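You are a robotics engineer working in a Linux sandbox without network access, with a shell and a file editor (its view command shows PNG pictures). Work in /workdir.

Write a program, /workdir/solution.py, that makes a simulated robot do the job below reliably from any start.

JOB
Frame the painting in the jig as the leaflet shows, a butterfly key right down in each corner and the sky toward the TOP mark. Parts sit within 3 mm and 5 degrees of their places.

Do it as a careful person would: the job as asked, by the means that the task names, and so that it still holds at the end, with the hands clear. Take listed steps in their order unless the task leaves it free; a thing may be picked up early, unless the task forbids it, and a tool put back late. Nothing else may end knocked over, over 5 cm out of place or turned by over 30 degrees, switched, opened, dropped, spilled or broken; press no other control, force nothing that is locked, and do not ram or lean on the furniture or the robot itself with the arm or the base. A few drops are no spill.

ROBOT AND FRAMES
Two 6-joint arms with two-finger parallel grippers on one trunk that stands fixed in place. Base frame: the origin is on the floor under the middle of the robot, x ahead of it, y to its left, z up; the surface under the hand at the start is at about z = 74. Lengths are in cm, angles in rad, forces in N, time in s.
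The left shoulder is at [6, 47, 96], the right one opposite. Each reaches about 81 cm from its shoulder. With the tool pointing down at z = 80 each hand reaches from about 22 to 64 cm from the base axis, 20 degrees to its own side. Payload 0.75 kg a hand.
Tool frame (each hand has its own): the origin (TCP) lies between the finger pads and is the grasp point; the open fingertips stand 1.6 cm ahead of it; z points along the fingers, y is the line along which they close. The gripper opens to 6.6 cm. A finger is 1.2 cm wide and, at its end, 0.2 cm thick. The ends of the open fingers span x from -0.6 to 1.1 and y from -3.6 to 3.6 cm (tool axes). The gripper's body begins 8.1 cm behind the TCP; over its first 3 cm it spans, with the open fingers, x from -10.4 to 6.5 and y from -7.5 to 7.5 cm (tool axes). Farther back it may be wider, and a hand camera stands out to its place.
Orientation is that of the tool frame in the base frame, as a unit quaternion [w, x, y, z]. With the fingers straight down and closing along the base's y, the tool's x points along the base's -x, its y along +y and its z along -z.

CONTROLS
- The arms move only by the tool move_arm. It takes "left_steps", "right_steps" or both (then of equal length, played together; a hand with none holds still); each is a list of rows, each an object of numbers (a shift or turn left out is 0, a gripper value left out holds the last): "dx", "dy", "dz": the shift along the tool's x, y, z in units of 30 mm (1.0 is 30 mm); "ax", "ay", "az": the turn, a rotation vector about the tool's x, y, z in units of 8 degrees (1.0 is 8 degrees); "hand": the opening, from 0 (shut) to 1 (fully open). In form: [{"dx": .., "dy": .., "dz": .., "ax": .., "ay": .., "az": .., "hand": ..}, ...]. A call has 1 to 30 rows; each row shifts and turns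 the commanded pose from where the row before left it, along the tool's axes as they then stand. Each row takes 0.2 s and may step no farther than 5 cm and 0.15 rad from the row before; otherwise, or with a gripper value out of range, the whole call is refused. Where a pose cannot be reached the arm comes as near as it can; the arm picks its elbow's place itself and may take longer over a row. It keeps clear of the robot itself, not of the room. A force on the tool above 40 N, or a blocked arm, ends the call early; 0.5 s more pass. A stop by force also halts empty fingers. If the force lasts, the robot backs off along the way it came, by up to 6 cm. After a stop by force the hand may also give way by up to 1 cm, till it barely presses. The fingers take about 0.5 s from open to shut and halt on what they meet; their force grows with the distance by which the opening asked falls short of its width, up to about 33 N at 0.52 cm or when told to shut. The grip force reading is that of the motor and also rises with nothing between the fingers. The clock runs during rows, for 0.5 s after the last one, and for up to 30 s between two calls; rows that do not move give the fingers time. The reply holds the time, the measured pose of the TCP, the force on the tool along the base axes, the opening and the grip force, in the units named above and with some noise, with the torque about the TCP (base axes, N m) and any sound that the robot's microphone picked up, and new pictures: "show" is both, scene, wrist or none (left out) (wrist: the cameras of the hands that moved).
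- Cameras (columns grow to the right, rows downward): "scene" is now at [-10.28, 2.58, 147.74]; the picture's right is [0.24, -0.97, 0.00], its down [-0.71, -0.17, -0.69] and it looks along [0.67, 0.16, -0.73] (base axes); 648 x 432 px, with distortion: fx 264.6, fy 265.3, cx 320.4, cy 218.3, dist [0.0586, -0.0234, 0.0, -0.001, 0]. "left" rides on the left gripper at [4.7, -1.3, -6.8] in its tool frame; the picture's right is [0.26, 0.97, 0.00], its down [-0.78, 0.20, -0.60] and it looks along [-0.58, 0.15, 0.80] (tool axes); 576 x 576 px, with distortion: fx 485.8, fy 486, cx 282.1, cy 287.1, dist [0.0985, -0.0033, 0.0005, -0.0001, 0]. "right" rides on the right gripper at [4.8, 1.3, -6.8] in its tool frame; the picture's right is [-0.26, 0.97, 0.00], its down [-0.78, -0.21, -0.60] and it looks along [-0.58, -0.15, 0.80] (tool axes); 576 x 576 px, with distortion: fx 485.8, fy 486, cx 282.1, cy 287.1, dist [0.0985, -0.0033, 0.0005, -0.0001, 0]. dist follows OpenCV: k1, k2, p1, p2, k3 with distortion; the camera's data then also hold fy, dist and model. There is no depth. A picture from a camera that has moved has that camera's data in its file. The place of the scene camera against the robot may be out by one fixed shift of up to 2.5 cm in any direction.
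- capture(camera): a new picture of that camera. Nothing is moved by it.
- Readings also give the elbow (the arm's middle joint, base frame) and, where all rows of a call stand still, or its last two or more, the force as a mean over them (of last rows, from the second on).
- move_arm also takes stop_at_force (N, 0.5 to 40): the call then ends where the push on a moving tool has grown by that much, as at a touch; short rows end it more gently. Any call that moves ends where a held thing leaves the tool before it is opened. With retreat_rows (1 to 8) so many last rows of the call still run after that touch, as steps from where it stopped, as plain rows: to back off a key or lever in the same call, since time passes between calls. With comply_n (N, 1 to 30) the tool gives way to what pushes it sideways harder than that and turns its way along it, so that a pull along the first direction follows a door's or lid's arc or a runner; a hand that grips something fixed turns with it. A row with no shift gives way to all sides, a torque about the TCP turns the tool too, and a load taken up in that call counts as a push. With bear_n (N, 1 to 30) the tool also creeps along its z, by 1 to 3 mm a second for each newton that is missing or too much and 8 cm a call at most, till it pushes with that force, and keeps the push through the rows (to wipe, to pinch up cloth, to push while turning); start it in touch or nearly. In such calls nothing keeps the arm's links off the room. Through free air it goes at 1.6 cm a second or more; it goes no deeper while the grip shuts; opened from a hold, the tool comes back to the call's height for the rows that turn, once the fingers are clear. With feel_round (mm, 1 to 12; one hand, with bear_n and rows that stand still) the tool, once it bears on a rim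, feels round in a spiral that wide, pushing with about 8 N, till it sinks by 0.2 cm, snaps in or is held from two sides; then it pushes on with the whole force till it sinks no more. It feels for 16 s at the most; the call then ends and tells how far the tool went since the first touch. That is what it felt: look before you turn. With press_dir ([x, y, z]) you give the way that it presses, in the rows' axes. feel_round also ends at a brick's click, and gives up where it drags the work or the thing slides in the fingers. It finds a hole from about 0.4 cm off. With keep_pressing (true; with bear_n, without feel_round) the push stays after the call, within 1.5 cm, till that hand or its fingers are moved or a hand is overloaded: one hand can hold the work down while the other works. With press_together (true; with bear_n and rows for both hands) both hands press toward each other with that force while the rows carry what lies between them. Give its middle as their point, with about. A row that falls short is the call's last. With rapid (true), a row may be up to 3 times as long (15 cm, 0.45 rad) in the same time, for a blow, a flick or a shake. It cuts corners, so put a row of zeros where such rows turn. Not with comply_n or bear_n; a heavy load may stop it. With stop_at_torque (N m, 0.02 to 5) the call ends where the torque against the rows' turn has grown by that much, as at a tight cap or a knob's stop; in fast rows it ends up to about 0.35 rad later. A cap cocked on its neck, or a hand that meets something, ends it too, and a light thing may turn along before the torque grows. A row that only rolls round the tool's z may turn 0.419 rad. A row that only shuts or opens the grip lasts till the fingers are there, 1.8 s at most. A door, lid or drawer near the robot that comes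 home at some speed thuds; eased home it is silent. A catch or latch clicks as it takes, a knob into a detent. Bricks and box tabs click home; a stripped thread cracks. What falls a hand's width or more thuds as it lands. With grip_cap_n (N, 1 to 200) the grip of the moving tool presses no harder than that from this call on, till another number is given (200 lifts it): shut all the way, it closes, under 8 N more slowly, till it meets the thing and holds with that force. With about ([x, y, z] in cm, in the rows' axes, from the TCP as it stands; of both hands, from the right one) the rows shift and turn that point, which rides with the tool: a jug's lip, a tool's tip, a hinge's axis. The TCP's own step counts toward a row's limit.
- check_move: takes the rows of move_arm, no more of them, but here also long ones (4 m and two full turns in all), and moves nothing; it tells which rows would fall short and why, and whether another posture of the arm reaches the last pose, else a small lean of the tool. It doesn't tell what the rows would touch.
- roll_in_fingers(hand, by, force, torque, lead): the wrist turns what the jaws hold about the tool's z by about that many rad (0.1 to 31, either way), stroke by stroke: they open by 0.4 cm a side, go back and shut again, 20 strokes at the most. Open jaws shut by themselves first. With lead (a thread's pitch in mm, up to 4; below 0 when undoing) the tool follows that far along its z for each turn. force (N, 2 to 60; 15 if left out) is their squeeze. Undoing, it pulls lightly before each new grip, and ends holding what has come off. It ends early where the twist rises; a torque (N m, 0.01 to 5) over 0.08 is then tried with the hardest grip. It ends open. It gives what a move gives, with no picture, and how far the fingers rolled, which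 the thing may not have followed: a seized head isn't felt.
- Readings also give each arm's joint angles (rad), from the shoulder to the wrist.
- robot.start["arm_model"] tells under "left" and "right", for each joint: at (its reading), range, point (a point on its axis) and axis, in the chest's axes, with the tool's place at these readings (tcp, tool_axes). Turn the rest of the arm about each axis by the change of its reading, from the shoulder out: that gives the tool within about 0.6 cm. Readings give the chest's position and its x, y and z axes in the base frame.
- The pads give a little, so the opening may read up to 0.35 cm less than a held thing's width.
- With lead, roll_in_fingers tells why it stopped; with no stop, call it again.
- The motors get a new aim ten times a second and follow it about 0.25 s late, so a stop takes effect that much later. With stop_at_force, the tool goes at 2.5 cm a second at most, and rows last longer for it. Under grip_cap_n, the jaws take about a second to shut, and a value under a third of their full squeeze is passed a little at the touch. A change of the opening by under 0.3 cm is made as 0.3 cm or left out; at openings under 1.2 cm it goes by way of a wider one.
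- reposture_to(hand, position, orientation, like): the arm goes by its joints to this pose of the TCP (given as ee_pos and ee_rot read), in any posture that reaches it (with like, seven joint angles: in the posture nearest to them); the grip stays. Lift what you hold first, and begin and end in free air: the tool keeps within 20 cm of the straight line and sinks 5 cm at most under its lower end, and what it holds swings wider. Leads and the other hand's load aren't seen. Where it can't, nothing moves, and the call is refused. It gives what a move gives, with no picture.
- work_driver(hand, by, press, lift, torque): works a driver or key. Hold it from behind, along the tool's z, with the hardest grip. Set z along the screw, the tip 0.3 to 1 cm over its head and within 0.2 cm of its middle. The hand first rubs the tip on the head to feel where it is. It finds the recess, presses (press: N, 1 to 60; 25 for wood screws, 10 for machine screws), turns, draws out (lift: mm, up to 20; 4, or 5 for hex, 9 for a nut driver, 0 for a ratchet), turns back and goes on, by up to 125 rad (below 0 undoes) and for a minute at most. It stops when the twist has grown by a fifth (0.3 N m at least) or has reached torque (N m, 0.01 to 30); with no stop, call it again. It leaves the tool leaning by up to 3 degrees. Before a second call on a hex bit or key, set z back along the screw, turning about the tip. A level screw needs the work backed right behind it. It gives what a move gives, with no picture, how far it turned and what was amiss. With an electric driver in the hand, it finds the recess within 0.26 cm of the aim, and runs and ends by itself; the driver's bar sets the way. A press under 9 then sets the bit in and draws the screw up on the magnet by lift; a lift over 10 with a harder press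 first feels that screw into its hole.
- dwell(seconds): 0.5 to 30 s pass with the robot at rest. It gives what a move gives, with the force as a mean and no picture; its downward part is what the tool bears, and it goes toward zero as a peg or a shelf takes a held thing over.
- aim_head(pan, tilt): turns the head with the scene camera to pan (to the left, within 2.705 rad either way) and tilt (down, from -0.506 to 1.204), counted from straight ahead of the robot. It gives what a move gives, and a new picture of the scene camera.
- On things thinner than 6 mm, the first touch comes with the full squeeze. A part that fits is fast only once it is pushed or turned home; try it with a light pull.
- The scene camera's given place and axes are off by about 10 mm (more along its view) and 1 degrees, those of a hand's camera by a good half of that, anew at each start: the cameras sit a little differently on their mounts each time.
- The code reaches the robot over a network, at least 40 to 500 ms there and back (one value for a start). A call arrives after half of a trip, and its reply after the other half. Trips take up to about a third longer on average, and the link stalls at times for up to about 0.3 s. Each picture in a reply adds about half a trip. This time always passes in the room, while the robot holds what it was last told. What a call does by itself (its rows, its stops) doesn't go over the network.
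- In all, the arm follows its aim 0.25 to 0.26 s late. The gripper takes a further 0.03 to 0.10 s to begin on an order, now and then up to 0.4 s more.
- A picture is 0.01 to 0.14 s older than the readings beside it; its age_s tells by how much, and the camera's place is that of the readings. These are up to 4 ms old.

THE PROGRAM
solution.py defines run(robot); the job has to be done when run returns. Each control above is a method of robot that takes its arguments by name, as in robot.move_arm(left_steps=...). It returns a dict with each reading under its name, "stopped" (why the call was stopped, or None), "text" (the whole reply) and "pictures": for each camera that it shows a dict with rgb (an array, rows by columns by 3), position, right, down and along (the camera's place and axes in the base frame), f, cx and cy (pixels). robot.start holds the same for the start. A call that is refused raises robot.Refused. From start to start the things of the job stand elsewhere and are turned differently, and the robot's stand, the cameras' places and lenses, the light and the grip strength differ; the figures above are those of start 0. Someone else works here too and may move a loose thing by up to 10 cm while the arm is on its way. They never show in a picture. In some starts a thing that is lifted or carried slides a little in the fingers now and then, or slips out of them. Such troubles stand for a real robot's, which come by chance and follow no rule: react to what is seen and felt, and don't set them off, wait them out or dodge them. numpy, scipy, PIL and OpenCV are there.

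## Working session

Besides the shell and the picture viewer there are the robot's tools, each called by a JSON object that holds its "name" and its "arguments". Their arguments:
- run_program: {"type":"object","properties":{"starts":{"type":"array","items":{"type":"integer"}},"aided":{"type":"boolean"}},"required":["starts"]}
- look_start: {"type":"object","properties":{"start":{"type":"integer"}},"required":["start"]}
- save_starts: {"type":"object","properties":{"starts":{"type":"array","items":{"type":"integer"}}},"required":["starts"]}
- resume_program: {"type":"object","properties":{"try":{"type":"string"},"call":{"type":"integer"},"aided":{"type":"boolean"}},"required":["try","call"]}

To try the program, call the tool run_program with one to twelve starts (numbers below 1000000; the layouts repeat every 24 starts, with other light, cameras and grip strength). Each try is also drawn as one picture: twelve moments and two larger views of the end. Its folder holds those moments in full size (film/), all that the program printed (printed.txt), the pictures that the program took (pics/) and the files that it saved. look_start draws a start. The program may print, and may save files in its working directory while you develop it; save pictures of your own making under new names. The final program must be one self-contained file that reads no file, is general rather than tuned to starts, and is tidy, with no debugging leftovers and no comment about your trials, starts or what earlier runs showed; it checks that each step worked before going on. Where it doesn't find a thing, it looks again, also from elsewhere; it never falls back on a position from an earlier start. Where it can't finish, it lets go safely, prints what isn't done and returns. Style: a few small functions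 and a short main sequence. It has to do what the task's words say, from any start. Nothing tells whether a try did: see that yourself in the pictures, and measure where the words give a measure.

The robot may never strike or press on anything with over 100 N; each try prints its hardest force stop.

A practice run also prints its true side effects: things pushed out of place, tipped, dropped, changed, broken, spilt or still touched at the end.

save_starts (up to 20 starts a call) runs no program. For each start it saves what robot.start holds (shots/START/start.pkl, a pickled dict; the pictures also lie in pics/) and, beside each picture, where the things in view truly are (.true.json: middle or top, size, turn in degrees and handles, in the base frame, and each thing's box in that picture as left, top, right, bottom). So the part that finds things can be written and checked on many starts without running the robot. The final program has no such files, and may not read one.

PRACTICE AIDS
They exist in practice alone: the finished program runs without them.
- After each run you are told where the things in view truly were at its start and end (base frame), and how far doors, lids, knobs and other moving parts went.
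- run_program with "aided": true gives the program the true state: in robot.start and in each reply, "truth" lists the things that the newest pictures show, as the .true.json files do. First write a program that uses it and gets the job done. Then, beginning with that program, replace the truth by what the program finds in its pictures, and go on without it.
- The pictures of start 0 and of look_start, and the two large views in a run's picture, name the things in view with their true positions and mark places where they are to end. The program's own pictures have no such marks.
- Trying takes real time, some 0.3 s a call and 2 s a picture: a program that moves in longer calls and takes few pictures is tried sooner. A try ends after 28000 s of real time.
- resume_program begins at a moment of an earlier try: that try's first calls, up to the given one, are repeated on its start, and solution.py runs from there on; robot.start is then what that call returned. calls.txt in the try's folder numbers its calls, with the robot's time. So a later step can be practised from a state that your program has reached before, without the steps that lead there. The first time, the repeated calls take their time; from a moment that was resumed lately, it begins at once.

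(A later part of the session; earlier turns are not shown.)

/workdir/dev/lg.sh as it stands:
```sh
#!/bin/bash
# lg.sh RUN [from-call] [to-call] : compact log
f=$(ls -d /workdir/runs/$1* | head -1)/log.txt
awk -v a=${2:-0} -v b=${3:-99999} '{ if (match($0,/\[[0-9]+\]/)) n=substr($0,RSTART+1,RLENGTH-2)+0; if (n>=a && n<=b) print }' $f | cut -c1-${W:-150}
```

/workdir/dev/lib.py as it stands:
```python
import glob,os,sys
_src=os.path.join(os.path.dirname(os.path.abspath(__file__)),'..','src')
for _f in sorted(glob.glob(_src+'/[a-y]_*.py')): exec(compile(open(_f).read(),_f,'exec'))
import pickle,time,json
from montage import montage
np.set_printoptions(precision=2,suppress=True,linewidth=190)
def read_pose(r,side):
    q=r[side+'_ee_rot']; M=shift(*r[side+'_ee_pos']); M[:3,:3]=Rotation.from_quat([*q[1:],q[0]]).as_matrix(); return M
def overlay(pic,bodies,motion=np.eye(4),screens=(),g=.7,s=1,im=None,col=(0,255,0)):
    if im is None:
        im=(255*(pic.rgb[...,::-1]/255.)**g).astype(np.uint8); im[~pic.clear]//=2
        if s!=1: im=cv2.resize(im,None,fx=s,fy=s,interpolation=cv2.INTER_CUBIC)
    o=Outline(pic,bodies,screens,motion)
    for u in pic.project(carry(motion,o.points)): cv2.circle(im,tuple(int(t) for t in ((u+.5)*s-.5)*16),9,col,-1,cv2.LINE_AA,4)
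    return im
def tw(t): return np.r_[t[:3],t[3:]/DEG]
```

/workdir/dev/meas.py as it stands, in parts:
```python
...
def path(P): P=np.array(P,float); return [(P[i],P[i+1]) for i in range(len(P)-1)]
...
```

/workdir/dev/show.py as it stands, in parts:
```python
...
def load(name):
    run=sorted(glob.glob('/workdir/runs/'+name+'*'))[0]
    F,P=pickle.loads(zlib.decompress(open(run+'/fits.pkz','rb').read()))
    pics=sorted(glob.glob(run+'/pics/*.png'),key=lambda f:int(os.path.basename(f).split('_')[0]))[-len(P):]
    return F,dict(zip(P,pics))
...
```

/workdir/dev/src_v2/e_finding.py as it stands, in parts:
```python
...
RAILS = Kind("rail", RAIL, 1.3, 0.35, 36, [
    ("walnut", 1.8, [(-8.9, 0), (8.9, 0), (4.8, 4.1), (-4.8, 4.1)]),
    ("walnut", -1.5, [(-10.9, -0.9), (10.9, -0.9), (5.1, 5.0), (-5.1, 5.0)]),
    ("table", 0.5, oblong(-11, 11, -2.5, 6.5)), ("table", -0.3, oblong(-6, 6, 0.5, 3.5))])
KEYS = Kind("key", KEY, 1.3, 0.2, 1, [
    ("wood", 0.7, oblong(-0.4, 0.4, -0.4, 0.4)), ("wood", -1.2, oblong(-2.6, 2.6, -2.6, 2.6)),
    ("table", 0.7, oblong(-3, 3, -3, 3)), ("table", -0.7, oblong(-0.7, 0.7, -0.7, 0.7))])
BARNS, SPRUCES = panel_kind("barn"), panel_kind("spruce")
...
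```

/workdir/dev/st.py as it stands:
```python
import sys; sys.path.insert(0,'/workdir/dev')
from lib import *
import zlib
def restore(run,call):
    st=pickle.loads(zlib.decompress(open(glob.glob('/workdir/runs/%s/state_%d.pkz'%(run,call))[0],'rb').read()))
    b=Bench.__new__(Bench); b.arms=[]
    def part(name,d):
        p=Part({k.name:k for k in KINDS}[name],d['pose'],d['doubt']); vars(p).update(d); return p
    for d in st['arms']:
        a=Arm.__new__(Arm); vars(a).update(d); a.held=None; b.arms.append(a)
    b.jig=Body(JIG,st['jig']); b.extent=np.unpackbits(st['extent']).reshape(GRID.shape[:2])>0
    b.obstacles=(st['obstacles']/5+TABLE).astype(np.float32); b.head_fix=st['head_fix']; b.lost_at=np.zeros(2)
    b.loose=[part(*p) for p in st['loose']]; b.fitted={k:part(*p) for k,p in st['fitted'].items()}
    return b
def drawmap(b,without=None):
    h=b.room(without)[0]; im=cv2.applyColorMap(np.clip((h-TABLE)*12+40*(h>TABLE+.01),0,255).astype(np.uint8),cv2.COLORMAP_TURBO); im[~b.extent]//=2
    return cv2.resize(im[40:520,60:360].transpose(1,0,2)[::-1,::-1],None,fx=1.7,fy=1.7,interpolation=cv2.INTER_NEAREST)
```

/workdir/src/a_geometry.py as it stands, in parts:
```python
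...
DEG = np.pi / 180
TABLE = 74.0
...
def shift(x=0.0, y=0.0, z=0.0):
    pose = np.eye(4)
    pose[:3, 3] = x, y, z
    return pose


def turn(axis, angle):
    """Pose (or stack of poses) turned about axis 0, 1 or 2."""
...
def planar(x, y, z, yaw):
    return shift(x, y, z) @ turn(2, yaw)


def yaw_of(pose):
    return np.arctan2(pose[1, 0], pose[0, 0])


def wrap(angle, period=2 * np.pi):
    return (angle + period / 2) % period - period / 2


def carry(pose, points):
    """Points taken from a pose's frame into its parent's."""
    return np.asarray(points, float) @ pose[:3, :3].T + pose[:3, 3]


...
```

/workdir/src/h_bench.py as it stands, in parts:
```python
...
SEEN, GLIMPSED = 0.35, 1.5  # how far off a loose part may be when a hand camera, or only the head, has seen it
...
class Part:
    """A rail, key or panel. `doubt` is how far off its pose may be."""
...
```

{"name": "run_program", "arguments": {"starts": [24,25,26,27,28,29,30,31,32,33,34,35]}}

```text
start 24: the program ran to its end; ended at 110 s after 46 calls; force stops 0; side effects: none; picture: runs/027_start24/film.png
truly, at the start (base frame, cm): walnut rail middle [42.6, 14.7, 74.9], turned 0.0 degrees; butterfly key middle [67.1, -17.7, 74.8], turned -158.0 degrees; walnut rail middle [45.8, 22.2, 74.9], turned 8.0 degrees; butterfly key middle [67.2, -22.9, 74.8], turned -89.0 degrees; walnut rail middle [43.6, 33.9, 74.9], turned 155.0 degrees; butterfly key middle [62.4, -32.0, 74.8], turned -107.0 degrees; walnut rail middle [62.1, 29.5, 74.9], turned -85.0 degrees; butterfly key middle [51.8, -38.0, 74.8], turned -20.0 degrees; barn panel middle [43.3, -30.8, 75.0], turned -162.0 degrees; spruce panel middle [49.5, -17.6, 75.0], turned -101.0 degrees; floor slat middle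 [45.7, 44.3, 74.7], turned -1.0 degrees; floor slat middle [45.7, 50.9, 74.7], turned 1.0 degrees; carrier end middle [61.0, 50.5, 81.5], turned -180.0 degrees; floor slat middle [45.7, 57.5, 74.7], turned 0.0 degrees
truly, at the end (base frame, cm): walnut rail middle [42.6, 14.7, 74.9], turned 0.0 degrees; walnut rail middle [45.8, 22.2, 74.9], turned 8.0 degrees; walnut rail middle [43.6, 33.9, 74.9], turned 155.0 degrees; walnut rail middle [62.1, 29.5, 74.9], turned -85.0 degrees; butterfly key middle [51.8, -38.0, 74.8], turned -20.0 degrees; barn panel middle [43.3, -30.8, 75.0], turned -162.0 degrees; spruce panel middle [49.5, -17.6, 75.0], turned -101.0 degrees; floor slat middle [45.7, 50.9, 74.7], turned 1.0 degrees; floor slat middle [45.7, 44.3, 74.7], turned -1.0 degrees; floor slat middle [45.7, 57.5, 74.7], turned 0.0 degrees; bit holder middle [41.7, 65.5, 74.8], turned 0.0 degrees; handle key middle [43.1, 74.2, 77.3], turned 0.0 degrees; frame leaflet middle [85.2, -4.4, 87.3], turned -92.0 degrees; carrier end middle [61.0, 50.5, 81.5], turned -180.0 degrees; slotted stand middle [40.7, 80.6, 74.9], turned -90.0 degrees; carrier divider middle [38.3, 83.0, 76.4], turned 0.0 degrees
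k?rrrrkkkkbs

start 25: the program ran to its end; ended at 287 s after 90 calls; force stops 0; side effects: none; picture: runs/027_start25/film.png
truly, at the start (base frame, cm): walnut rail middle [39.7, 13.6, 74.9], turned 14.0 degrees; butterfly key middle [67.0, -11.6, 74.8], turned -171.0 degrees; walnut rail middle [41.0, 22.2, 74.9], turned 4.0 degrees; butterfly key middle [57.9, -21.8, 74.8], turned 162.0 degrees; walnut rail middle [42.0, 30.6, 74.9], turned 168.0 degrees; butterfly key middle [53.0, -30.6, 74.8], turned 45.0 degrees; walnut rail middle [61.9, 20.2, 74.9], turned -119.0 degrees; butterfly key middle [42.8, -34.0, 74.8], turned 106.0 degrees; barn panel middle [35.7, -33.8, 75.0], turned -171.0 degrees; spruce panel middle [35.6, -19.1, 75.0], turned -90.0 degrees; floor slat middle [40.7, 44.3, 74.7], turned -1.0 degrees; floor slat middle [40.7, 50.9, 74.7], turned 1.0 degrees; carrier end middle [56.0, 50.5, 81.5], turned -180.0 degrees; floor slat middle [40.7, 57.5, 74.7], turned 0.0 degrees
truly, at the end (base frame, cm): walnut rail middle [39.7, 13.6, 74.9], turned 14.0 degrees; butterfly key middle [67.0, -11.6, 74.8], turned -171.0 degrees; walnut rail middle [41.0, 22.2, 74.9], turned 4.0 degrees; butterfly key middle [57.9, -21.8, 74.8], turned 162.0 degrees; walnut rail middle [42.0, 30.6, 74.9], turned 168.0 degrees; butterfly key middle [53.0, -30.6, 74.8], turned 45.0 degrees; walnut rail middle [61.9, 20.2, 74.9], turned -119.0 degrees; butterfly key middle [42.8, -34.0, 74.8], turned 106.0 degrees; barn panel middle [35.7, -33.8, 75.0], turned -171.0 degrees; spruce panel middle [35.6, -19.1, 75.0], turned -90.0 degrees; carrier end middle [56.0, 50.5, 81.5], turned -180.0 degrees; soccer ball middle [79.3, 34.3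, 84.2], turned -73.0 degrees; floor slat middle [40.7, 44.3, 74.7], turned -1.0 degrees; floor slat middle [40.7, 50.9, 74.7], turned 1.0 degrees; blue bench tray middle [82.5, 35.7, 75.1], turned -76.0 degrees; floor slat middle [40.7, 57.5, 74.7], turned 0.0 degrees
no spruce panel is to be found
rrrrkkkbbkrkr

start 26: the program ran to its end; ended at 125 s after 47 calls; force stops 0; side effects: none; picture: runs/027_start26/film.png
truly, at the start (base frame, cm): walnut rail middle [34.4, 13.8, 74.9], turned 10.0 degrees; butterfly key middle [48.4, -22.1, 74.8], turned -46.0 degrees; walnut rail middle [40.2, 22.4, 74.9], turned -5.0 degrees; butterfly key middle [52.6, -17.3, 74.8], turned 32.0 degrees; walnut rail middle [39.9, 33.9, 74.9], turned -10.0 degrees; butterfly key middle [59.7, -29.1, 74.8], turned -69.0 degrees; walnut rail middle [59.2, 23.3, 74.9], turned 100.0 degrees; butterfly key middle [53.6, -39.0, 74.8], turned 116.0 degrees; barn panel middle [46.3, -30.6, 75.0], turned 95.0 degrees; spruce panel middle [33.0, -1.3, 75.0], turned -5.0 degrees; floor slat middle [40.7, 44.3, 74.7], turned -1.0 degrees; carrier end middle [56.0, 50.5, 81.5], turned -180.0 degrees; floor slat middle [40.7, 50.9, 74.7], turned 1.0 degrees; floor slat middle [40.7, 57.5, 74.7], turned 0.0 degrees; bit holder middle [36.7, 65.5, 74.8], turned 0.0 degrees; soccer ball middle [83.0, 36.5, 84.2], turned -86.0 degrees
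truly, at the end (base frame, cm): walnut rail middle [34.4, 13.8, 74.9], turned 10.0 degrees; walnut rail middle [40.2, 22.4, 74.9], turned -5.0 degrees; walnut rail middle [39.9, 33.9, 74.9], turned -10.0 degrees; butterfly key middle [59.7, -29.1, 74.8], turned -69.0 degrees; walnut rail middle [59.2, 23.3, 74.9], turned 100.0 degrees; butterfly key middle [53.6, -39.0, 74.8], turned 116.0 degrees; barn panel middle [46.3, -30.6, 75.0], turned 95.0 degrees; spruce panel middle [33.0, -1.3, 75.0], turned -5.0 degrees; floor slat middle [40.7, 50.9, 74.7], turned 1.0 degrees; floor slat middle [40.7, 44.3, 74.7], turned -1.0 degrees; floor slat middle [40.7, 57.5, 74.7], turned 0.0 degrees; bit holder middle [36.7, 65.5, 74.8], turned 0.0 degrees; handle key middle [38.1, 74.2, 77.3], turned 0.0 degrees; carrier end middle [56.0, 50.5, 81.5], turned -180.0 degrees; slotted stand middle [35.7, 80.6, 74.9], turned -90.0 degrees; carrier divider middle [33.3, 83.0, 76.4], turned 0.0 degrees
k?k?rrrrkkkkbs

start 27: the program ran to its end; ended at 268 s after 84 calls; force stops 0; side effects: none; picture: runs/027_start27/film.png
truly, at the start (base frame, cm): walnut rail middle [32.5, -1.5, 74.9], turned 92.0 degrees; butterfly key middle [62.1, -20.8, 74.8], turned -73.0 degrees; walnut rail middle [44.6, 17.7, 74.9], turned -129.0 degrees; butterfly key middle [59.0, -17.1, 74.8], turned 163.0 degrees; walnut rail middle [41.3, 34.3, 74.9], turned 19.0 degrees; butterfly key middle [50.5, -18.5, 74.8], turned 89.0 degrees; walnut rail middle [61.5, 21.4, 74.9], turned -94.0 degrees; butterfly key middle [58.3, -34.3, 74.8], turned -46.0 degrees; barn panel middle [51.9, -30.3, 75.0], turned -4.0 degrees; spruce panel middle [36.0, -25.7, 75.0], turned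 168.0 degrees; floor slat middle [40.7, 44.3, 74.7], turned -1.0 degrees; floor slat middle [40.7, 50.9, 74.7], turned 1.0 degrees; carrier end middle [56.0, 50.5, 81.5], turned -180.0 degrees
truly, at the end (base frame, cm): walnut rail middle [32.5, -1.5, 74.9], turned 92.0 degrees; butterfly key middle [62.1, -20.8, 74.8], turned -73.0 degrees; walnut rail middle [44.6, 17.7, 74.9], turned -129.0 degrees; butterfly key middle [59.0, -17.1, 74.8], turned 163.0 degrees; walnut rail middle [41.3, 34.3, 74.9], turned 19.0 degrees; butterfly key middle [50.5, -18.5, 74.8], turned 89.0 degrees; walnut rail middle [61.5, 21.4, 74.9], turned -94.0 degrees; butterfly key middle [58.3, -34.3, 74.8], turned -46.0 degrees; barn panel middle [51.9, -30.3, 75.0], turned -4.0 degrees; spruce panel middle [36.0, -25.7, 75.0], turned 168.0 degrees; soccer ball middle [75.9, 38.5, 84.2], turned -109.0 degrees; blue bench tray middle [77.2, 35.5, 75.1], turned -98.0 degrees; carrier end middle [56.0, 50.5, 81.5], turned -180.0 degrees; floor slat middle [40.7, 44.3, 74.7], turned -1.0 degrees; floor slat middle [40.7, 50.9, 74.7], turned 1.0 degrees; frame leaflet middle [80.5, -1.8, 87.3], turned -85.0 degrees
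no spruce panel is to be found
rrrkkbkkbrr

start 28: the program ran to its end; ended at 262 s after 83 calls; force stops 0; side effects: none; picture: runs/027_start28/film.png
truly, at the start (base frame, cm): walnut rail middle [42.2, 14.1, 74.9], turned 5.0 degrees; butterfly key middle [53.2, -23.1, 74.8], turned -153.0 degrees; walnut rail middle [38.2, 26.0, 74.9], turned 34.0 degrees; butterfly key middle [57.0, -19.0, 74.8], turned 30.0 degrees; walnut rail middle [38.7, 37.5, 74.9], turned 177.0 degrees; butterfly key middle [56.3, -33.2, 74.8], turned 140.0 degrees; walnut rail middle [58.7, 21.4, 74.9], turned 95.0 degrees; butterfly key middle [61.2, -19.6, 74.8], turned 128.0 degrees; barn panel middle [40.7, -33.7, 75.0], turned -101.0 degrees; spruce panel middle [32.9, -3.3, 75.0], turned -175.0 degrees; floor slat middle [40.7, 44.3, 74.7], turned -1.0 degrees; floor slat middle [40.7, 50.9, 74.7], turned 1.0 degrees; carrier end middle [56.0, 50.5, 81.5], turned -180.0 degrees; floor slat middle [40.7, 57.5, 74.7], turned 0.0 degrees; soccer ball middle [74.5, 40.7, 84.2], turned -112.0 degrees; bit holder middle [36.7, 65.5, 74.8], turned 0.0 degrees
truly, at the end (base frame, cm): walnut rail middle [42.2, 14.1, 74.9], turned 5.0 degrees; butterfly key middle [53.2, -23.1, 74.8], turned -153.0 degrees; walnut rail middle [38.2, 26.0, 74.9], turned 34.0 degrees; butterfly key middle [57.0, -19.0, 74.8], turned 30.0 degrees; walnut rail middle [38.7, 37.5, 74.9], turned 177.0 degrees; butterfly key middle [56.3, -33.2, 74.8], turned 140.0 degrees; walnut rail middle [58.7, 21.4, 74.9], turned 95.0 degrees; butterfly key middle [61.2, -19.6, 74.8], turned 128.0 degrees; barn panel middle [40.7, -33.7, 75.0], turned -101.0 degrees; spruce panel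 middle [32.9, -3.3, 75.0], turned -175.0 degrees; floor slat middle [40.7, 50.9, 74.7], turned 1.0 degrees; floor slat middle [40.7, 44.3, 74.7], turned -1.0 degrees; floor slat middle [40.7, 57.5, 74.7], turned 0.0 degrees; bit holder middle [36.7, 65.5, 74.8], turned 0.0 degrees; handle key middle [38.1, 74.2, 77.3], turned 0.0 degrees; frame leaflet middle [79.4, -6.6, 87.3], turned -92.0 degrees
no spruce panel is to be found
rrrkkkbbrrk

start 29: the program ran to its end; ended at 129 s after 44 calls; force stops 0; side effects: none; picture: runs/027_start29/film.png
truly, at the start (base frame, cm): walnut rail middle [35.1, 14.7, 74.9], turned -5.0 degrees; butterfly key middle [50.4, -19.1, 74.8], turned 33.0 degrees; walnut rail middle [39.3, 22.0, 74.9], turned -179.0 degrees; butterfly key middle [53.4, -27.8, 74.8], turned -8.0 degrees; walnut rail middle [39.2, 34.7, 74.9], turned 154.0 degrees; butterfly key middle [52.9, -38.0, 74.8], turned 24.0 degrees; walnut rail middle [55.9, 23.6, 74.9], turned 98.0 degrees; butterfly key middle [57.6, -41.0, 74.8], turned -20.0 degrees; barn panel middle [41.9, -33.7, 75.0], turned 177.0 degrees; spruce panel middle [37.4, -19.7, 75.0], turned 103.0 degrees; floor slat middle [35.7, 44.3, 74.7], turned -1.0 degrees; carrier end middle [51.0, 50.5, 81.5], turned -180.0 degrees; floor slat middle [35.7, 50.9, 74.7], turned 1.0 degrees; frame leaflet middle [71.6, -11.6, 87.3], turned -89.0 degrees; floor slat middle [35.7, 57.5, 74.7], turned 0.0 degrees; soccer ball middle [75.2, 42.5, 84.2], turned -123.0 degrees
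truly, at the end (base frame, cm): walnut rail middle [35.1, 14.7, 74.9], turned -5.0 degrees; butterfly key middle [50.4, -19.1, 74.8], turned 33.0 degrees; walnut rail middle [39.3, 22.0, 74.9], turned -179.0 degrees; butterfly key middle [53.4, -27.8, 74.8], turned -8.0 degrees; walnut rail middle [39.2, 34.7, 74.9], turned 154.0 degrees; butterfly key middle [52.9, -38.0, 74.8], turned 24.0 degrees; walnut rail middle [55.9, 23.6, 74.9], turned 98.0 degrees; barn panel middle [41.9, -33.7, 75.0], turned 177.0 degrees; spruce panel middle [37.4, -19.7, 75.0], turned 103.0 degrees; floor slat middle [35.7, 50.9, 74.7], turned 1.0 degrees; floor slat middle [35.7, 44.3, 74.7], turned -1.0 degrees; floor slat middle [35.7, 57.5, 74.7], turned 0.0 degrees; bit holder middle [31.7, 65.5, 74.8], turned 0.0 degrees; carrier end middle [51.0, 50.5, 81.5], turned -180.0 degrees; handle key middle [33.1, 74.2, 77.3], turned 0.0 degrees; frame leaflet middle [71.6, -11.6, 87.3], turned -89.0 degrees
k?rrrrkkkkbs

start 30: the program ran to its end; ended at 285 s after 89 calls; force stops 0; side effects: none; picture: runs/027_start30/film.png
truly, at the start (base frame, cm): walnut rail middle [38.5, 13.9, 74.9], turned 1.0 degrees; butterfly key middle [51.9, -21.2, 74.8], turned -25.0 degrees; walnut rail middle [41.9, 22.4, 74.9], turned 1.0 degrees; butterfly key middle [56.9, -19.2, 74.8], turned 19.0 degrees; walnut rail middle [40.6, 32.2, 74.9], turned -174.0 degrees; butterfly key middle [65.0, -15.9, 74.8], turned 27.0 degrees; walnut rail middle [56.3, 25.7, 74.9], turned 88.0 degrees; butterfly key middle [47.9, -36.2, 74.8], turned -20.0 degrees; barn panel middle [41.1, -21.8, 75.0], turned 70.0 degrees; spruce panel middle [32.1, -8.4, 75.0], turned -174.0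 degrees; floor slat middle [40.7, 44.3, 74.7], turned -1.0 degrees; carrier end middle [56.0, 50.5, 81.5], turned -180.0 degrees; floor slat middle [40.7, 50.9, 74.7], turned 1.0 degrees; floor slat middle [40.7, 57.5, 74.7], turned 0.0 degrees; soccer ball middle [74.6, 36.4, 84.2], turned -107.0 degrees; bit holder middle [36.7, 65.5, 74.8], turned 0.0 degrees
truly, at the end (base frame, cm): walnut rail middle [38.5, 13.9, 74.9], turned 1.0 degrees; butterfly key middle [51.9, -21.2, 74.8], turned -25.0 degrees; walnut rail middle [41.9, 22.4, 74.9], turned 1.0 degrees; butterfly key middle [56.9, -19.2, 74.8], turned 19.0 degrees; walnut rail middle [40.6, 32.2, 74.9], turned -174.0 degrees; butterfly key middle [65.0, -15.9, 74.8], turned 27.0 degrees; walnut rail middle [56.3, 25.7, 74.9], turned 88.0 degrees; butterfly key middle [47.9, -36.2, 74.8], turned -20.0 degrees; barn panel middle [41.1, -21.8, 75.0], turned 70.0 degrees; spruce panel middle [32.1, -8.4, 75.0], turned -174.0 degrees; soccer ball middle [74.6, 36.4, 84.2], turned -107.0 degrees; carrier end middle [56.0, 50.5, 81.5], turned -180.0 degrees; floor slat middle [40.7, 44.3, 74.7], turned -1.0 degrees; blue bench tray middle [76.1, 33.4, 75.1], turned -96.0 degrees; floor slat middle [40.7, 50.9, 74.7], turned 1.0 degrees; floor slat middle [40.7, 57.5, 74.7], turned 0.0 degrees
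no spruce panel is to be found
rrrrkkkkbb

start 31: the program ran to its end; ended at 286 s after 87 calls; force stops 0; side effects: none; picture: runs/027_start31/film.png
truly, at the start (base frame, cm): walnut rail middle [32.7, 9.9, 74.9], turned -5.0 degrees; butterfly key middle [52.1, -21.3, 74.8], turned -116.0 degrees; walnut rail middle [34.2, 18.1, 74.9], turned -4.0 degrees; butterfly key middle [46.9, -34.8, 74.8], turned -160.0 degrees; walnut rail middle [37.5, 30.1, 74.9], turned -3.0 degrees; butterfly key middle [51.6, -37.6, 74.8], turned -91.0 degrees; walnut rail middle [51.4, 20.6, 74.9], turned 89.0 degrees; butterfly key middle [45.7, -40.5, 74.8], turned -23.0 degrees; barn panel middle [28.9, -30.4, 75.0], turned 7.0 degrees; spruce panel middle [42.2, -26.6, 75.0], turned 104.0 degrees; carrier end middle [51.0, 45.5, 81.5], turned -180.0 degrees; soccer ball middle [65.1, 40.4, 84.2], turned -107.0 degrees; floor slat middle [35.7, 39.3, 74.7], turned -1.0 degrees; floor slat middle [35.7, 45.9, 74.7], turned 1.0 degrees; floor slat middle [35.7, 52.5, 74.7], turned 0.0 degrees; blue bench tray middle [66.6, 37.4, 75.1], turned -96.0 degrees
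truly, at the end (base frame, cm): walnut rail middle [32.7, 9.9, 74.9], turned -5.0 degrees; butterfly key middle [52.1, -21.3, 74.8], turned -116.0 degrees; walnut rail middle [34.2, 18.1, 74.9], turned -4.0 degrees; butterfly key middle [46.9, -34.8, 74.8], turned -160.0 degrees; walnut rail middle [37.5, 30.1, 74.9], turned -3.0 degrees; butterfly key middle [51.6, -37.6, 74.8], turned -91.0 degrees; walnut rail middle [51.4, 20.6, 74.9], turned 89.0 degrees; butterfly key middle [45.7, -40.5, 74.8], turned -23.0 degrees; barn panel middle [28.9, -30.4, 75.0], turned 7.0 degrees; spruce panel middle [42.2, -26.6, 75.0], turned 104.0 degrees; soccer ball middle [65.1, 40.4, 84.2], turned -107.0 degrees; blue bench tray middle [66.6, 37.4, 75.1], turned -96.0 degrees; carrier end middle [51.0, 45.5, 81.5], turned -180.0 degrees; slip-joint pliers middle [76.1, 43.1, 76.7], turned 158.0 degrees; third grey pliers jaw middle [76.8, 43.5, 76.7], turned to 13.1 degrees (shut 0.0, open 28.0); floor slat middle [35.7, 39.3, 74.7], turned -1.0 degrees
truly, parts that move: third grey pliers jaw turns from 0 (shut) to 28 (open) degrees: 13.1 at the start, 13.1 to 13.1 on the way, 13.1 at the end
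no spruce panel is to be found
rrrkkkkbbkrkk

start 32: the program ran to its end; ended at 126 s after 42 calls; force stops 0; side effects: none; picture: runs/027_start32/film.png
truly, at the start (base frame, cm): walnut rail middle [42.7, 14.6, 74.9], turned -7.0 degrees; butterfly key middle [67.0, -18.6, 74.8], turned 119.0 degrees; walnut rail middle [42.6, 22.4, 74.9], turned -4.0 degrees; butterfly key middle [68.7, -26.8, 74.8], turned -145.0 degrees; walnut rail middle [40.1, 34.2, 74.9], turned 145.0 degrees; butterfly key middle [62.4, -22.7, 74.8], turned 81.0 degrees; walnut rail middle [57.4, 23.7, 74.9], turned -87.0 degrees; butterfly key middle [54.7, -35.0, 74.8], turned 144.0 degrees; barn panel middle [37.7, -22.5, 75.0], turned -75.0 degrees; spruce panel middle [52.7, -25.1, 75.0], turned -58.0 degrees; floor slat middle [40.7, 44.3, 74.7], turned -1.0 degrees; floor slat middle [40.7, 50.9, 74.7], turned 1.0 degrees; carrier end middle [56.0, 50.5, 81.5], turned -180.0 degrees; floor slat middle [40.7, 57.5, 74.7], turned 0.0 degrees; soccer ball middle [74.2, 39.4, 84.2], turned -93.0 degrees
truly, at the end (base frame, cm): walnut rail middle [42.7, 14.6, 74.9], turned -7.0 degrees; butterfly key middle [67.0, -18.6, 74.8], turned 119.0 degrees; walnut rail middle [42.6, 22.4, 74.9], turned -4.0 degrees; butterfly key middle [68.7, -26.8, 74.8], turned -145.0 degrees; walnut rail middle [40.1, 34.2, 74.9], turned 145.0 degrees; butterfly key middle [62.4, -22.7, 74.8], turned 81.0 degrees; walnut rail middle [57.4, 23.7, 74.9], turned -87.0 degrees; barn panel middle [37.7, -22.5, 75.0], turned -75.0 degrees; spruce panel middle [52.7, -25.1, 75.0], turned -58.0 degrees; floor slat middle [40.7, 50.9, 74.7], turned 1.0 degrees; floor slat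 middle [40.7, 44.3, 74.7], turned -1.0 degrees; floor slat middle [40.7, 57.5, 74.7], turned 0.0 degrees; bit holder middle [36.7, 65.5, 74.8], turned 0.0 degrees; handle key middle [38.1, 74.2, 77.3], turned 0.0 degrees; carrier end middle [56.0, 50.5, 81.5], turned -180.0 degrees; slotted stand middle [35.7, 80.6, 74.9], turned -90.0 degrees
k?rrrkskkkkb

start 33: the program ran to its end; ended at 253 s after 84 calls; force stops 0; side effects: none; picture: runs/027_start33/film.png
truly, at the start (base frame, cm): walnut rail middle [41.7, 14.5, 74.9], turned 0.0 degrees; butterfly key middle [59.6, -18.5, 74.8], turned 25.0 degrees; walnut rail middle [39.4, 20.6, 74.9], turned 179.0 degrees; butterfly key middle [49.6, -25.9, 74.8], turned -174.0 degrees; walnut rail middle [38.4, 33.4, 74.9], turned 8.0 degrees; butterfly key middle [57.6, -33.4, 74.8], turned -32.0 degrees; walnut rail middle [58.1, 21.5, 74.9], turned -97.0 degrees; butterfly key middle [47.5, -36.6, 74.8], turned 128.0 degrees; barn panel middle [35.8, -33.9, 75.0], turned -58.0 degrees; spruce panel middle [33.1, 4.2, 75.0], turned 34.0 degrees; floor slat middle [40.7, 44.3, 74.7], turned -1.0 degrees; carrier end middle [56.0, 50.5, 81.5], turned -180.0 degrees; floor slat middle [40.7, 50.9, 74.7], turned 1.0 degrees; floor slat middle [40.7, 57.5, 74.7], turned 0.0 degrees; soccer ball middle [80.2, 36.1, 84.2], turned -83.0 degrees; bit holder middle [36.7, 65.5, 74.8], turned 0.0 degrees
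truly, at the end (base frame, cm): walnut rail middle [41.7, 14.5, 74.9], turned 0.0 degrees; butterfly key middle [59.6, -18.5, 74.8], turned 25.0 degrees; walnut rail middle [39.4, 20.6, 74.9], turned 179.0 degrees; butterfly key middle [49.6, -25.9, 74.8], turned -174.0 degrees; walnut rail middle [38.4, 33.4, 74.9], turned 8.0 degrees; butterfly key middle [57.6, -33.4, 74.8], turned -32.0 degrees; walnut rail middle [58.1, 21.5, 74.9], turned -97.0 degrees; butterfly key middle [47.5, -36.6, 74.8], turned 128.0 degrees; barn panel middle [35.8, -33.9, 75.0], turned -58.0 degrees; spruce panel middle [33.1, 4.2, 75.0], turned 34.0 degrees; carrier end middle [56.0, 50.5, 81.5], turned -180.0 degrees; soccer ball middle [80.2, 36.1, 84.2], turned -83.0 degrees; floor slat middle [40.7, 44.3, 74.7], turned -1.0 degrees; blue bench tray middle [81.6, 35.3, 75.1], turned -74.0 degrees; floor slat middle [40.7, 50.9, 74.7], turned 1.0 degrees; frame leaflet middle [76.7, -1.3, 87.3], turned -95.0 degrees
no spruce panel is to be found
brrrrkkkkb

start 34: the program ran to its end; ended at 234 s after 80 calls; force stops 0; side effects: none; picture: runs/027_start34/film.png
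truly, at the start (base frame, cm): walnut rail middle [35.3, 3.6, 74.9], turned -3.0 degrees; butterfly key middle [63.1, -24.0, 74.8], turned -150.0 degrees; walnut rail middle [37.3, 14.1, 74.9], turned 0.0 degrees; butterfly key middle [45.0, -31.9, 74.8], turned 163.0 degrees; walnut rail middle [35.3, 24.6, 74.9], turned -18.0 degrees; butterfly key middle [51.8, -44.0, 74.8], turned -112.0 degrees; walnut rail middle [55.3, 20.0, 74.9], turned -80.0 degrees; butterfly key middle [59.5, -45.7, 74.8], turned -119.0 degrees; barn panel middle [36.8, -43.6, 75.0], turned -173.0 degrees; spruce panel middle [32.9, -30.4, 75.0], turned -115.0 degrees; floor slat middle [35.7, 34.3, 74.7], turned -1.0 degrees; floor slat middle [35.7, 40.9, 74.7], turned 1.0 degrees; carrier end middle [51.0, 40.5, 81.5], turned -180.0 degrees; frame leaflet middle [77.2, -12.2, 87.3], turned -95.0 degrees; floor slat middle [35.7, 47.5, 74.7], turned 0.0 degrees
truly, at the end (base frame, cm): walnut rail middle [35.3, 3.6, 74.9], turned -3.0 degrees; butterfly key middle [63.1, -24.0, 74.8], turned -150.0 degrees; walnut rail middle [37.3, 14.1, 74.9], turned 0.0 degrees; butterfly key middle [45.0, -31.9, 74.8], turned 163.0 degrees; walnut rail middle [35.3, 24.6, 74.9], turned -18.0 degrees; butterfly key middle [51.8, -44.0, 74.8], turned -112.0 degrees; walnut rail middle [55.3, 20.0, 74.9], turned -80.0 degrees; butterfly key middle [59.5, -45.7, 74.8], turned -119.0 degrees; barn panel middle [36.8, -43.6, 75.0], turned -173.0 degrees; spruce panel middle [32.9, -30.4, 75.0], turned -115.0 degrees; bit holder middle [31.7, 55.5, 74.8], turned 0.0 degrees; handle key middle [33.1, 64.2, 77.3], turned 0.0 degrees; frame leaflet middle [77.2, -12.2, 87.3], turned -95.0 degrees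; floor slat middle [35.7, 47.5, 74.7], turned 0.0 degrees; floor slat middle [35.7, 40.9, 74.7], turned 1.0 degrees; floor slat middle [35.7, 34.3, 74.7], turned -1.0 degrees
no spruce panel is to be found
rrrrkrkkkbbrrkr

start 35: the program ran to its end; ended at 251 s after 86 calls; force stops 0; side effects: none; picture: runs/027_start35/film.png
truly, at the start (base frame, cm): walnut rail middle [36.5, 10.1, 74.9], turned 46.0 degrees; butterfly key middle [61.1, -20.8, 74.8], turned 130.0 degrees; walnut rail middle [41.3, 22.9, 74.9], turned -3.0 degrees; butterfly key middle [65.2, -17.1, 74.8], turned 17.0 degrees; walnut rail middle [42.0, 32.3, 74.9], turned -7.0 degrees; butterfly key middle [64.4, -27.4, 74.8], turned -174.0 degrees; walnut rail middle [58.3, 28.3, 74.9], turned -96.0 degrees; butterfly key middle [68.9, -29.0, 74.8], turned 155.0 degrees; barn panel middle [37.5, -34.6, 75.0], turned 53.0 degrees; spruce panel middle [50.4, -25.3, 75.0], turned -165.0 degrees; floor slat middle [40.7, 44.3, 74.7], turned -1.0 degrees; floor slat middle [40.7, 50.9, 74.7], turned 1.0 degrees; carrier end middle [56.0, 50.5, 81.5], turned -180.0 degrees; floor slat middle [40.7, 57.5, 74.7], turned 0.0 degrees
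truly, at the end (base frame, cm): walnut rail middle [36.5, 10.1, 74.9], turned 46.0 degrees; butterfly key middle [61.1, -20.8, 74.8], turned 130.0 degrees; walnut rail middle [41.3, 22.9, 74.9], turned -3.0 degrees; butterfly key middle [65.2, -17.1, 74.8], turned 17.0 degrees; walnut rail middle [42.0, 32.3, 74.9], turned -7.0 degrees; butterfly key middle [64.4, -27.4, 74.8], turned -174.0 degrees; walnut rail middle [58.3, 28.3, 74.9], turned -96.0 degrees; barn panel middle [37.5, -34.6, 75.0], turned 53.0 degrees; spruce panel middle [50.4, -25.3, 75.0], turned -165.0 degrees; carrier end middle [56.0, 50.5, 81.5], turned -180.0 degrees; soccer ball middle [77.8, 35.3, 84.2], turned -107.0 degrees; floor slat middle [40.7, 44.3, 74.7], turned -1.0 degrees; floor slat middle [40.7, 50.9, 74.7], turned 1.0 degrees; blue bench tray middle [79.4, 33.6, 75.1], turned -96.0 degrees; floor slat middle [40.7, 57.5, 74.7], turned 0.0 degrees; bit holder middle [36.7, 65.5, 74.8], turned 0.0 degrees
no spruce panel is to be found
rrrrkkkkbbk
```

```bash
cd /workdir; ls runs/027_start25; ls shots/1 shots/1/pics; python3 -c "
import json;d=json.load(open('shots/1/pics/000_scene.true.json'));print(type(d), (d if isinstance(d,list) else list(d.items()))[:2])" | cut -c1-700
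```

```text
calls.txt
film
film.png
fits.pkz
log.txt
pics
printed.txt
solution.py
state_27.pkz
state_90.pkz
shots/1:
pics
start.pkl

shots/1/pics:
000_left.json
000_left.png
000_left.true.json
000_right.json
000_right.png
000_right.true.json
000_scene.json
000_scene.png
000_scene.true.json
<class 'dict'> [('time_s', 0.0), ('things', [{'name': 'walnut rail', 'centre': [39.7, 13.6, 74.9], 'size': [18.1, 4.3, 1.8], 'yaw': 14.0, 'tilt': 0, 'foot_top_z': [74.0, 75.8], 'box': [298, 163, 315, 209]}, {'name': 'butterfly key', 'centre': [67.0, -11.6, 74.8], 'size': [2.2, 1.3, 1.6], 'yaw': -171.0, 'tilt': 0, 'foot_top_z': [74.0, 75.6]}, {'name': 'walnut rail', 'centre': [41.0, 22.2, 74.9], 'size': [18.1, 4.3, 1.8], 'yaw': 4.0, 'tilt': 0, 'foot_top_z': [74.0, 75.8], 'box': [274, 159, 291, 205]}, {'name': 'butterfly key', 'centre': [57.9, -21.8, 74.8], 'size': [2.2, 1.3, 1.6], 'yaw': 162.0, 'tilt': 0, 'foot_top_z': [74.0, 75.6], 'box': [406, 151, 412, 158]}, {'name': 'walnut rail', 'centr
```

```bash
cd /workdir; cat > dev/tru.py <<'E'
from st import *
from show import picture
KN={'walnut rail':RAILS,'butterfly key':KEYS,'barn panel':BARNS,'spruce panel':SPRUCES}
def things(start):
    T={}
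    for cam in ('scene','left','right'):
        for t in json.load(open('/workdir/shots/%d/pics/000_%s.true.json'%(start%24,cam)))['things']: T[tuple(t['centre'])]=t
    return list(T.values())
def true_parts(start,fix=np.eye(4)):
    out=[]
    for t in things(start):
        if t['name'] in KN:
            k=KN[t['name']]; P=planar(*t['centre'][:2],TABLE,t['yaw']*DEG)
            if k is RAILS: P=P@shift(y=-2.15)
            if k in (BARNS,SPRUCES): P=P@turn(2,np.pi/2)
            out.append(Part(k,fix@P,SEEN))
    return out
def mid(p): return carry(p.pose,[0,2.15*(p.kind is RAILS),0])[:2]
def frame_fix(b,start):
    T=true_parts(start); A=[];B_=[]
    for p in b.loose:
        if p.doubt<=SEEN:
            c=[t for t in T if t.shape is p.shape and norm(mid(t)-mid(p))<4.5]
            if c: A.append(mid(min(c,key=lambda t:norm(mid(t)-mid(p))))); B_.append(mid(p))
    A,B_=np.array(A),np.array(B_); w=np.ones(len(A),bool)
    for it in range(4):
        a,c=A[w]-A[w].mean(0),B_[w]-B_[w].mean(0); ang=np.arctan2((a[:,0]*c[:,1]-a[:,1]*c[:,0]).sum(),(a*c).sum())
        fix=shift(*B_[w].mean(0))@turn(2,ang)@shift(*-A[w].mean(0)); r=norm(carry(fix,np.c_[A,0*A[:,0]])[:,:2]-B_,axis=1); w=r<max(0.7,1.5*np.median(r))
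    return fix
def states(run): return sorted(int(f.split('_')[-1][:-4]) for f in glob.glob('/workdir/runs/%s/state_*.pkz'%run))
if __name__=='__main__':
  for run in sorted(glob.glob('/workdir/runs/%s_*'%sys.argv[1])):
    run=os.path.basename(run); start=int(run.split('start')[1]); b=restore(run,states(run)[-1]); fix=frame_fix(b,start); T=true_parts(start,fix); s=[]; used=[]
    for p in b.loose:
        c=[t for t in T if t.shape is p.shape and norm(mid(t)-mid(p))<2.5]
        if p.doubt>SEEN: continue
        if not c or c[0] in used: s.append('FALSE %s%s'%(p.kind.name[0],mid(p).round())); continue
        t=c[0]; used.append(t); dy=wrap(yaw_of(p.pose)-yaw_of(t.pose),np.pi if p.kind is KEYS else 2*np.pi)/DEG; d=norm(mid(t)-mid(p))
        if t.kind is not p.kind or d>.6 or abs(dy)>4: s.append('%s>%s %.1f %.0f'%(t.kind.name[0],p.kind.name[0],d,dy))
    print(start,'fix %s %.1f'%(carry(fix,[50,0,0])[:2]-[50,0],yaw_of(fix)/DEG),' | '.join(s+['MISS %s%s'%(t.kind.name[0],mid(t).round()) for t in T if t not in used]))
E
cd dev; python3 tru.py 027
```

```text
24 fix [-2.51 -1.95] -1.3 
25 fix [-0.57  0.06] -0.8 s>b 0.0 0 | FALSE k[ 52. -30.] | FALSE r[ 72. -12.] | FALSE r[72. 11.]
26 fix [-0.97 -0.37] 0.1 
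27 fix [-3.35  2.87] 0.0 s>b 0.3 -0 | FALSE r[71. -8.]
28 fix [-2.76  0.18] 0.4 s>b 0.1 0 | FALSE r[ 69. -19.]
29 fix [-1.95  3.59] 0.6 
30 fix [-0.95  3.52] 0.0 s>b 0.1 -0
31 fix [1.61 1.26] 1.0 s>b 0.1 -0 | FALSE k[ 54. -20.] | FALSE k[ 54. -36.] | FALSE k[ 49. -34.]
32 fix [-0.59  3.48] 0.3 FALSE k[33. 25.] | MISS r[42. 18.]
33 fix [0.29 0.42] 0.9 s>b 0.1 -0
34 fix [-1.71 -3.33] -1.1 FALSE r[ 73. -31.] | s>b 0.0 -0 | FALSE r[35. 30.] | FALSE r[34. 37.] | FALSE k[ 49. -48.] | FALSE r[ 86. -26.]
35 fix [-0.38  2.54] 0.5 FALSE k[ 64. -25.] | s>b 0.1 -0
```

```bash
cd /workdir; for s in 25 34 31 32; do echo == $s; W=130 dev/lg.sh 027_start$s | grep -B3 "check_part True" | grep -v "^--" | awk '/check_part True/{print prev " >> " $0} /align/{prev=$1 $3 $5 $6}' | tr -s ' ' | head -24; done | cut -c1-100 | awk '{printf "%s\n",$0}' | head -90
```

```text
== 25
[30]Rs0.46n380 >> [30] =check_part True (39.86 11.62 74.00 y13.3 t0.0)
[32]Rs0.79n388 >> [32] =check_part True (39.82 11.63 74.00 y13.4 t0.0)
[32]Rs0.41n288 >> [32] =check_part True (40.80 20.12 74.00 y2.7 t0.0)
[34]Rs0.27n342 >> [34] =check_part True (59.69 21.10 74.00 y-119.7 t0.0)
[36]Rs0.85n338 >> [36] =check_part True (40.78 20.14 74.00 y2.8 t0.0)
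[36]Rs0.39n293 >> [36] =check_part True (42.31 32.83 74.00 y167.7 t0.0)
[39]Ks0.35n122 >> [39] =check_part True (52.06 -30.71 74.00 y43.8 t0.0)
[39]Ks0.19n115 >> [39] =check_part True (41.93 -33.93 74.00 y104.8 t0.0)
[39]Ks0.28n141 >> [39] =check_part True (41.61 -34.09 74.00 y104.7 t0.0)
[41]Ks0.60n118 >> [41] =check_part True (57.01 -21.75 74.00 y-18.4 t0.0)
[46]Ks0.73n99 >> [46] =check_part True (51.91 -30.54 74.00 y43.4 t0.0)
[46]Ks0.80n49 >> [46] =check_part True (41.80 -33.78 74.00 y104.4 t0.0)
[46]Ps0.87n173 >> [46] =check_part True (34.75 -33.63 74.00 y-81.6 t0.0)
[48]Ps0.84n176 >> [48] =check_part True (34.81 -18.84 74.00 y-0.6 t0.0)
[55]Ps0.88n158 >> [55] =check_part True (34.81 -18.84 74.00 y-0.5 t0.0)
[58]Rs0.75n311 >> [58] =check_part True (39.86 11.61 74.00 y13.3 t0.0)
[58]Rs0.73n300 >> [58] =check_part True (40.82 20.12 74.00 y2.8 t0.0)
[61]Ks0.75n86 >> [61] =check_part True (51.99 -30.53 74.00 y44.4 t0.0)
[61]Ks0.77n75 >> [61] =check_part True (41.83 -33.80 74.00 y104.8 t0.0)
[61]Ps0.88n157 >> [61] =check_part True (34.73 -33.56 74.00 y-81.6 t0.0)
[64]Rs0.82n279 >> [64] =check_part True (40.85 20.14 74.00 y2.8 t0.0)
[64]Rs0.68n272 >> [64] =check_part True (42.36 32.80 74.00 y167.7 t0.0)
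[69]Ks0.73n84 >> [69] =check_part True (57.01 -21.74 74.00 y-20.0 t0.0)
[69]Ks0.52n55 >> [69] =check_part True (51.97 -30.44 74.00 y43.7 t0.0)
== 34
[29]Rs0.48n373 >> [29] =check_part True (35.90 8.74 74.00 y-1.5 t0.0)
[29]Rs0.38n358 >> [29] =check_part True (33.54 -1.67 74.00 y-4.5 t0.0)
[31]Rs0.82n345 >> [31] =check_part True (35.83 8.69 74.00 y-1.3 t0.0)
[31]Rs0.40n281 >> [31] =check_part True (33.38 19.34 74.00 y-19.1 t0.0)
[33]Rs0.79n345 >> [33] =check_part True (52.11 16.13 74.00 y-80.8 t0.0)
[36]Ks0.62n118 >> [36] =check_part True (42.64 -35.10 74.00 y-18.4 t0.0)
[38]Rs0.38n238 >> [38] =check_part True (72.99 -33.52 74.00 y-7.0 t0.0)
[38]Ks0.35n116 >> [38] =check_part True (60.75 -27.62 74.00 y28.4 t0.0)
[40]Ks0.27n135 >> [40] =check_part True (49.30 -47.03 74.00 y67.1 t0.0)
[40]Ks0.28n119 >> [40] =check_part True (56.97 -48.88 74.00 y60.3 t0.0)
[42]Ks0.69n96 >> [42] =check_part True (42.67 -35.12 74.00 y-19.0 t0.0)
[42]Ps0.86n233 >> [42] =check_part True (34.24 -46.67 74.00 y-84.2 t0.0)
[44]Ps0.83n176 >> [44] =check_part True (30.66 -33.42 74.00 y-26.2 t0.0)
[49]Rs0.73n302 >> [49] =check_part True (33.53 -1.65 74.00 y-4.4 t0.0)
[55]Rs0.72n327 >> [55] =check_part True (35.85 8.77 74.00 y-1.5 t0.0)
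[55]Rs0.79n351 >> [55] =check_part True (33.39 19.44 74.00 y-19.1 t0.0)
[58]Ks0.70n77 >> [58] =check_part True (42.72 -35.11 74.00 y-19.4 t0.0)
[58]Ps0.81n189 >> [58] =check_part True (34.28 -46.64 74.00 y-84.2 t0.0)
[58]Ps0.82n159 >> [58] =check_part True (30.63 -33.42 74.00 y-26.2 t0.0)
[61]Rs0.80n327 >> [61] =check_part True (33.33 19.43 74.00 y-19.1 t0.0)
[61]Rs0.39n312 >> [61] =check_part True (35.30 32.63 74.00 y177.9 t0.0)
[61]Rs0.41n345 >> [61] =check_part True (34.24 39.20 74.00 y179.8 t0.0)
[69]Rs0.83n319 >> [69] =check_part True (52.03 16.09 74.00 y-80.9 t0.0)
[72]Ks0.68n82 >> [72] =check_part True (42.64 -35.08 74.00 y-18.5 t0.0)
== 31
[33]Rs0.28n338 >> [33] =check_part True (35.38 16.89 74.00 y-3.5 t0.0)
[35]Rs0.36n333 >> [35] =check_part True (38.51 28.92 74.00 y-2.1 t0.0)
[37]Rs0.36n382 >> [37] =check_part True (54.80 21.82 74.00 y89.8 t0.0)
[40]Ks0.28n128 >> [40] =check_part True (53.77 -20.16 74.00 y64.8 t0.0)
[40]Ks0.64n141 >> [40] =check_part True (48.87 -33.58 74.00 y20.2 t0.0)
[40]Ks0.65n141 >> [40] =check_part True (47.64 -39.29 74.00 y158.0 t0.0)
[40]Ks0.31n121 >> [40] =check_part True (53.43 -36.35 74.00 y89.7 t0.0)
[42]Ps0.85n232 >> [42] =check_part True (31.00 -29.44 74.00 y97.5 t0.0)
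[44]Ks0.73n74 >> [44] =check_part True (54.07 -19.86 74.00 y63.8 t0.0)
[44]Ks0.64n109 >> [44] =check_part True (49.10 -33.35 74.00 y21.8 t0.0)
[44]Ps0.77n176 >> [44] =check_part True (44.27 -25.31 74.00 y-165.1 t0.0)
[44]Ks0.28n83 >> [44] =check_part True (54.08 -19.87 74.00 y65.6 t0.0)
[55]Rs0.65n339 >> [55] =check_part True (35.38 16.88 74.00 y-3.4 t0.0)
[55]Rs0.71n317 >> [55] =check_part True (38.53 28.97 74.00 y-2.5 t0.0)
[55]Rs0.41n303 >> [55] =check_part True (33.96 8.67 74.00 y-4.0 t0.0)
[58]Ks0.63n82 >> [58] =check_part True (49.18 -33.45 74.00 y20.8 t0.0)
[58]Ks0.63n83 >> [58] =check_part True (48.00 -39.23 74.00 y156.7 t0.0)
[58]Ks0.60n86 >> [58] =check_part True (53.82 -36.24 74.00 y88.8 t0.0)
[58]Ps0.65n231 >> [58] =check_part True (44.29 -25.36 74.00 y-165.2 t0.0)
[58]Ks0.33n70 >> [58] =check_part True (53.87 -36.28 74.00 y90.3 t0.0)
[61]Rs0.79n286 >> [61] =check_part True (38.44 28.93 74.00 y-2.2 t0.0)
[66]Ks0.72n55 >> [66] =check_part True (54.07 -19.86 74.00 y64.3 t0.0)
[66]Ks0.70n78 >> [66] =check_part True (54.08 -19.85 74.00 y64.2 t0.0)
[69]Rs0.73n324 >> [69] =check_part True (54.78 21.82 74.00 y89.8 t0.0)
== 32
[30]Rs0.28n333 >> [30] =check_part True (41.73 23.67 74.00 y-3.6 t0.0)
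[32]Rs0.28n328 >> [32] =check_part True (54.53 26.94 74.00 y-86.6 t0.0)
[34]Rs0.39n383 >> [34] =check_part True (40.60 39.34 74.00 y145.0 t0.0)
[34]Ks0.37n52 >> [34] =check_part True (33.31 25.09 74.00 y87.0 t0.0)
[37]Ps0.80n320 >> [37] =check_part True (52.31 -21.50 74.00 y31.7 t0.0)
[37]Ks0.57n118 >> [37] =check_part True (54.30 -31.44 74.00 y144.5 t0.0)
[37]Ks0.27n114 >> [37] =check_part True (62.04 -19.15 74.00 y79.5 t0.0)
[40]Ks0.70n118 >> [40] =check_part True (62.03 -19.14 74.00 y80.3 t0.0)
[40]Ks0.23n117 >> [40] =check_part True (68.26 -23.17 74.00 y35.0 t0.0)
[40]Ks0.73n133 >> [40] =check_part True (66.52 -15.14 74.00 y118.7 t0.0)
[42]Ps0.77n172 >> [42] =check_part True (37.04 -18.98 74.00 y14.5 t0.0)
```

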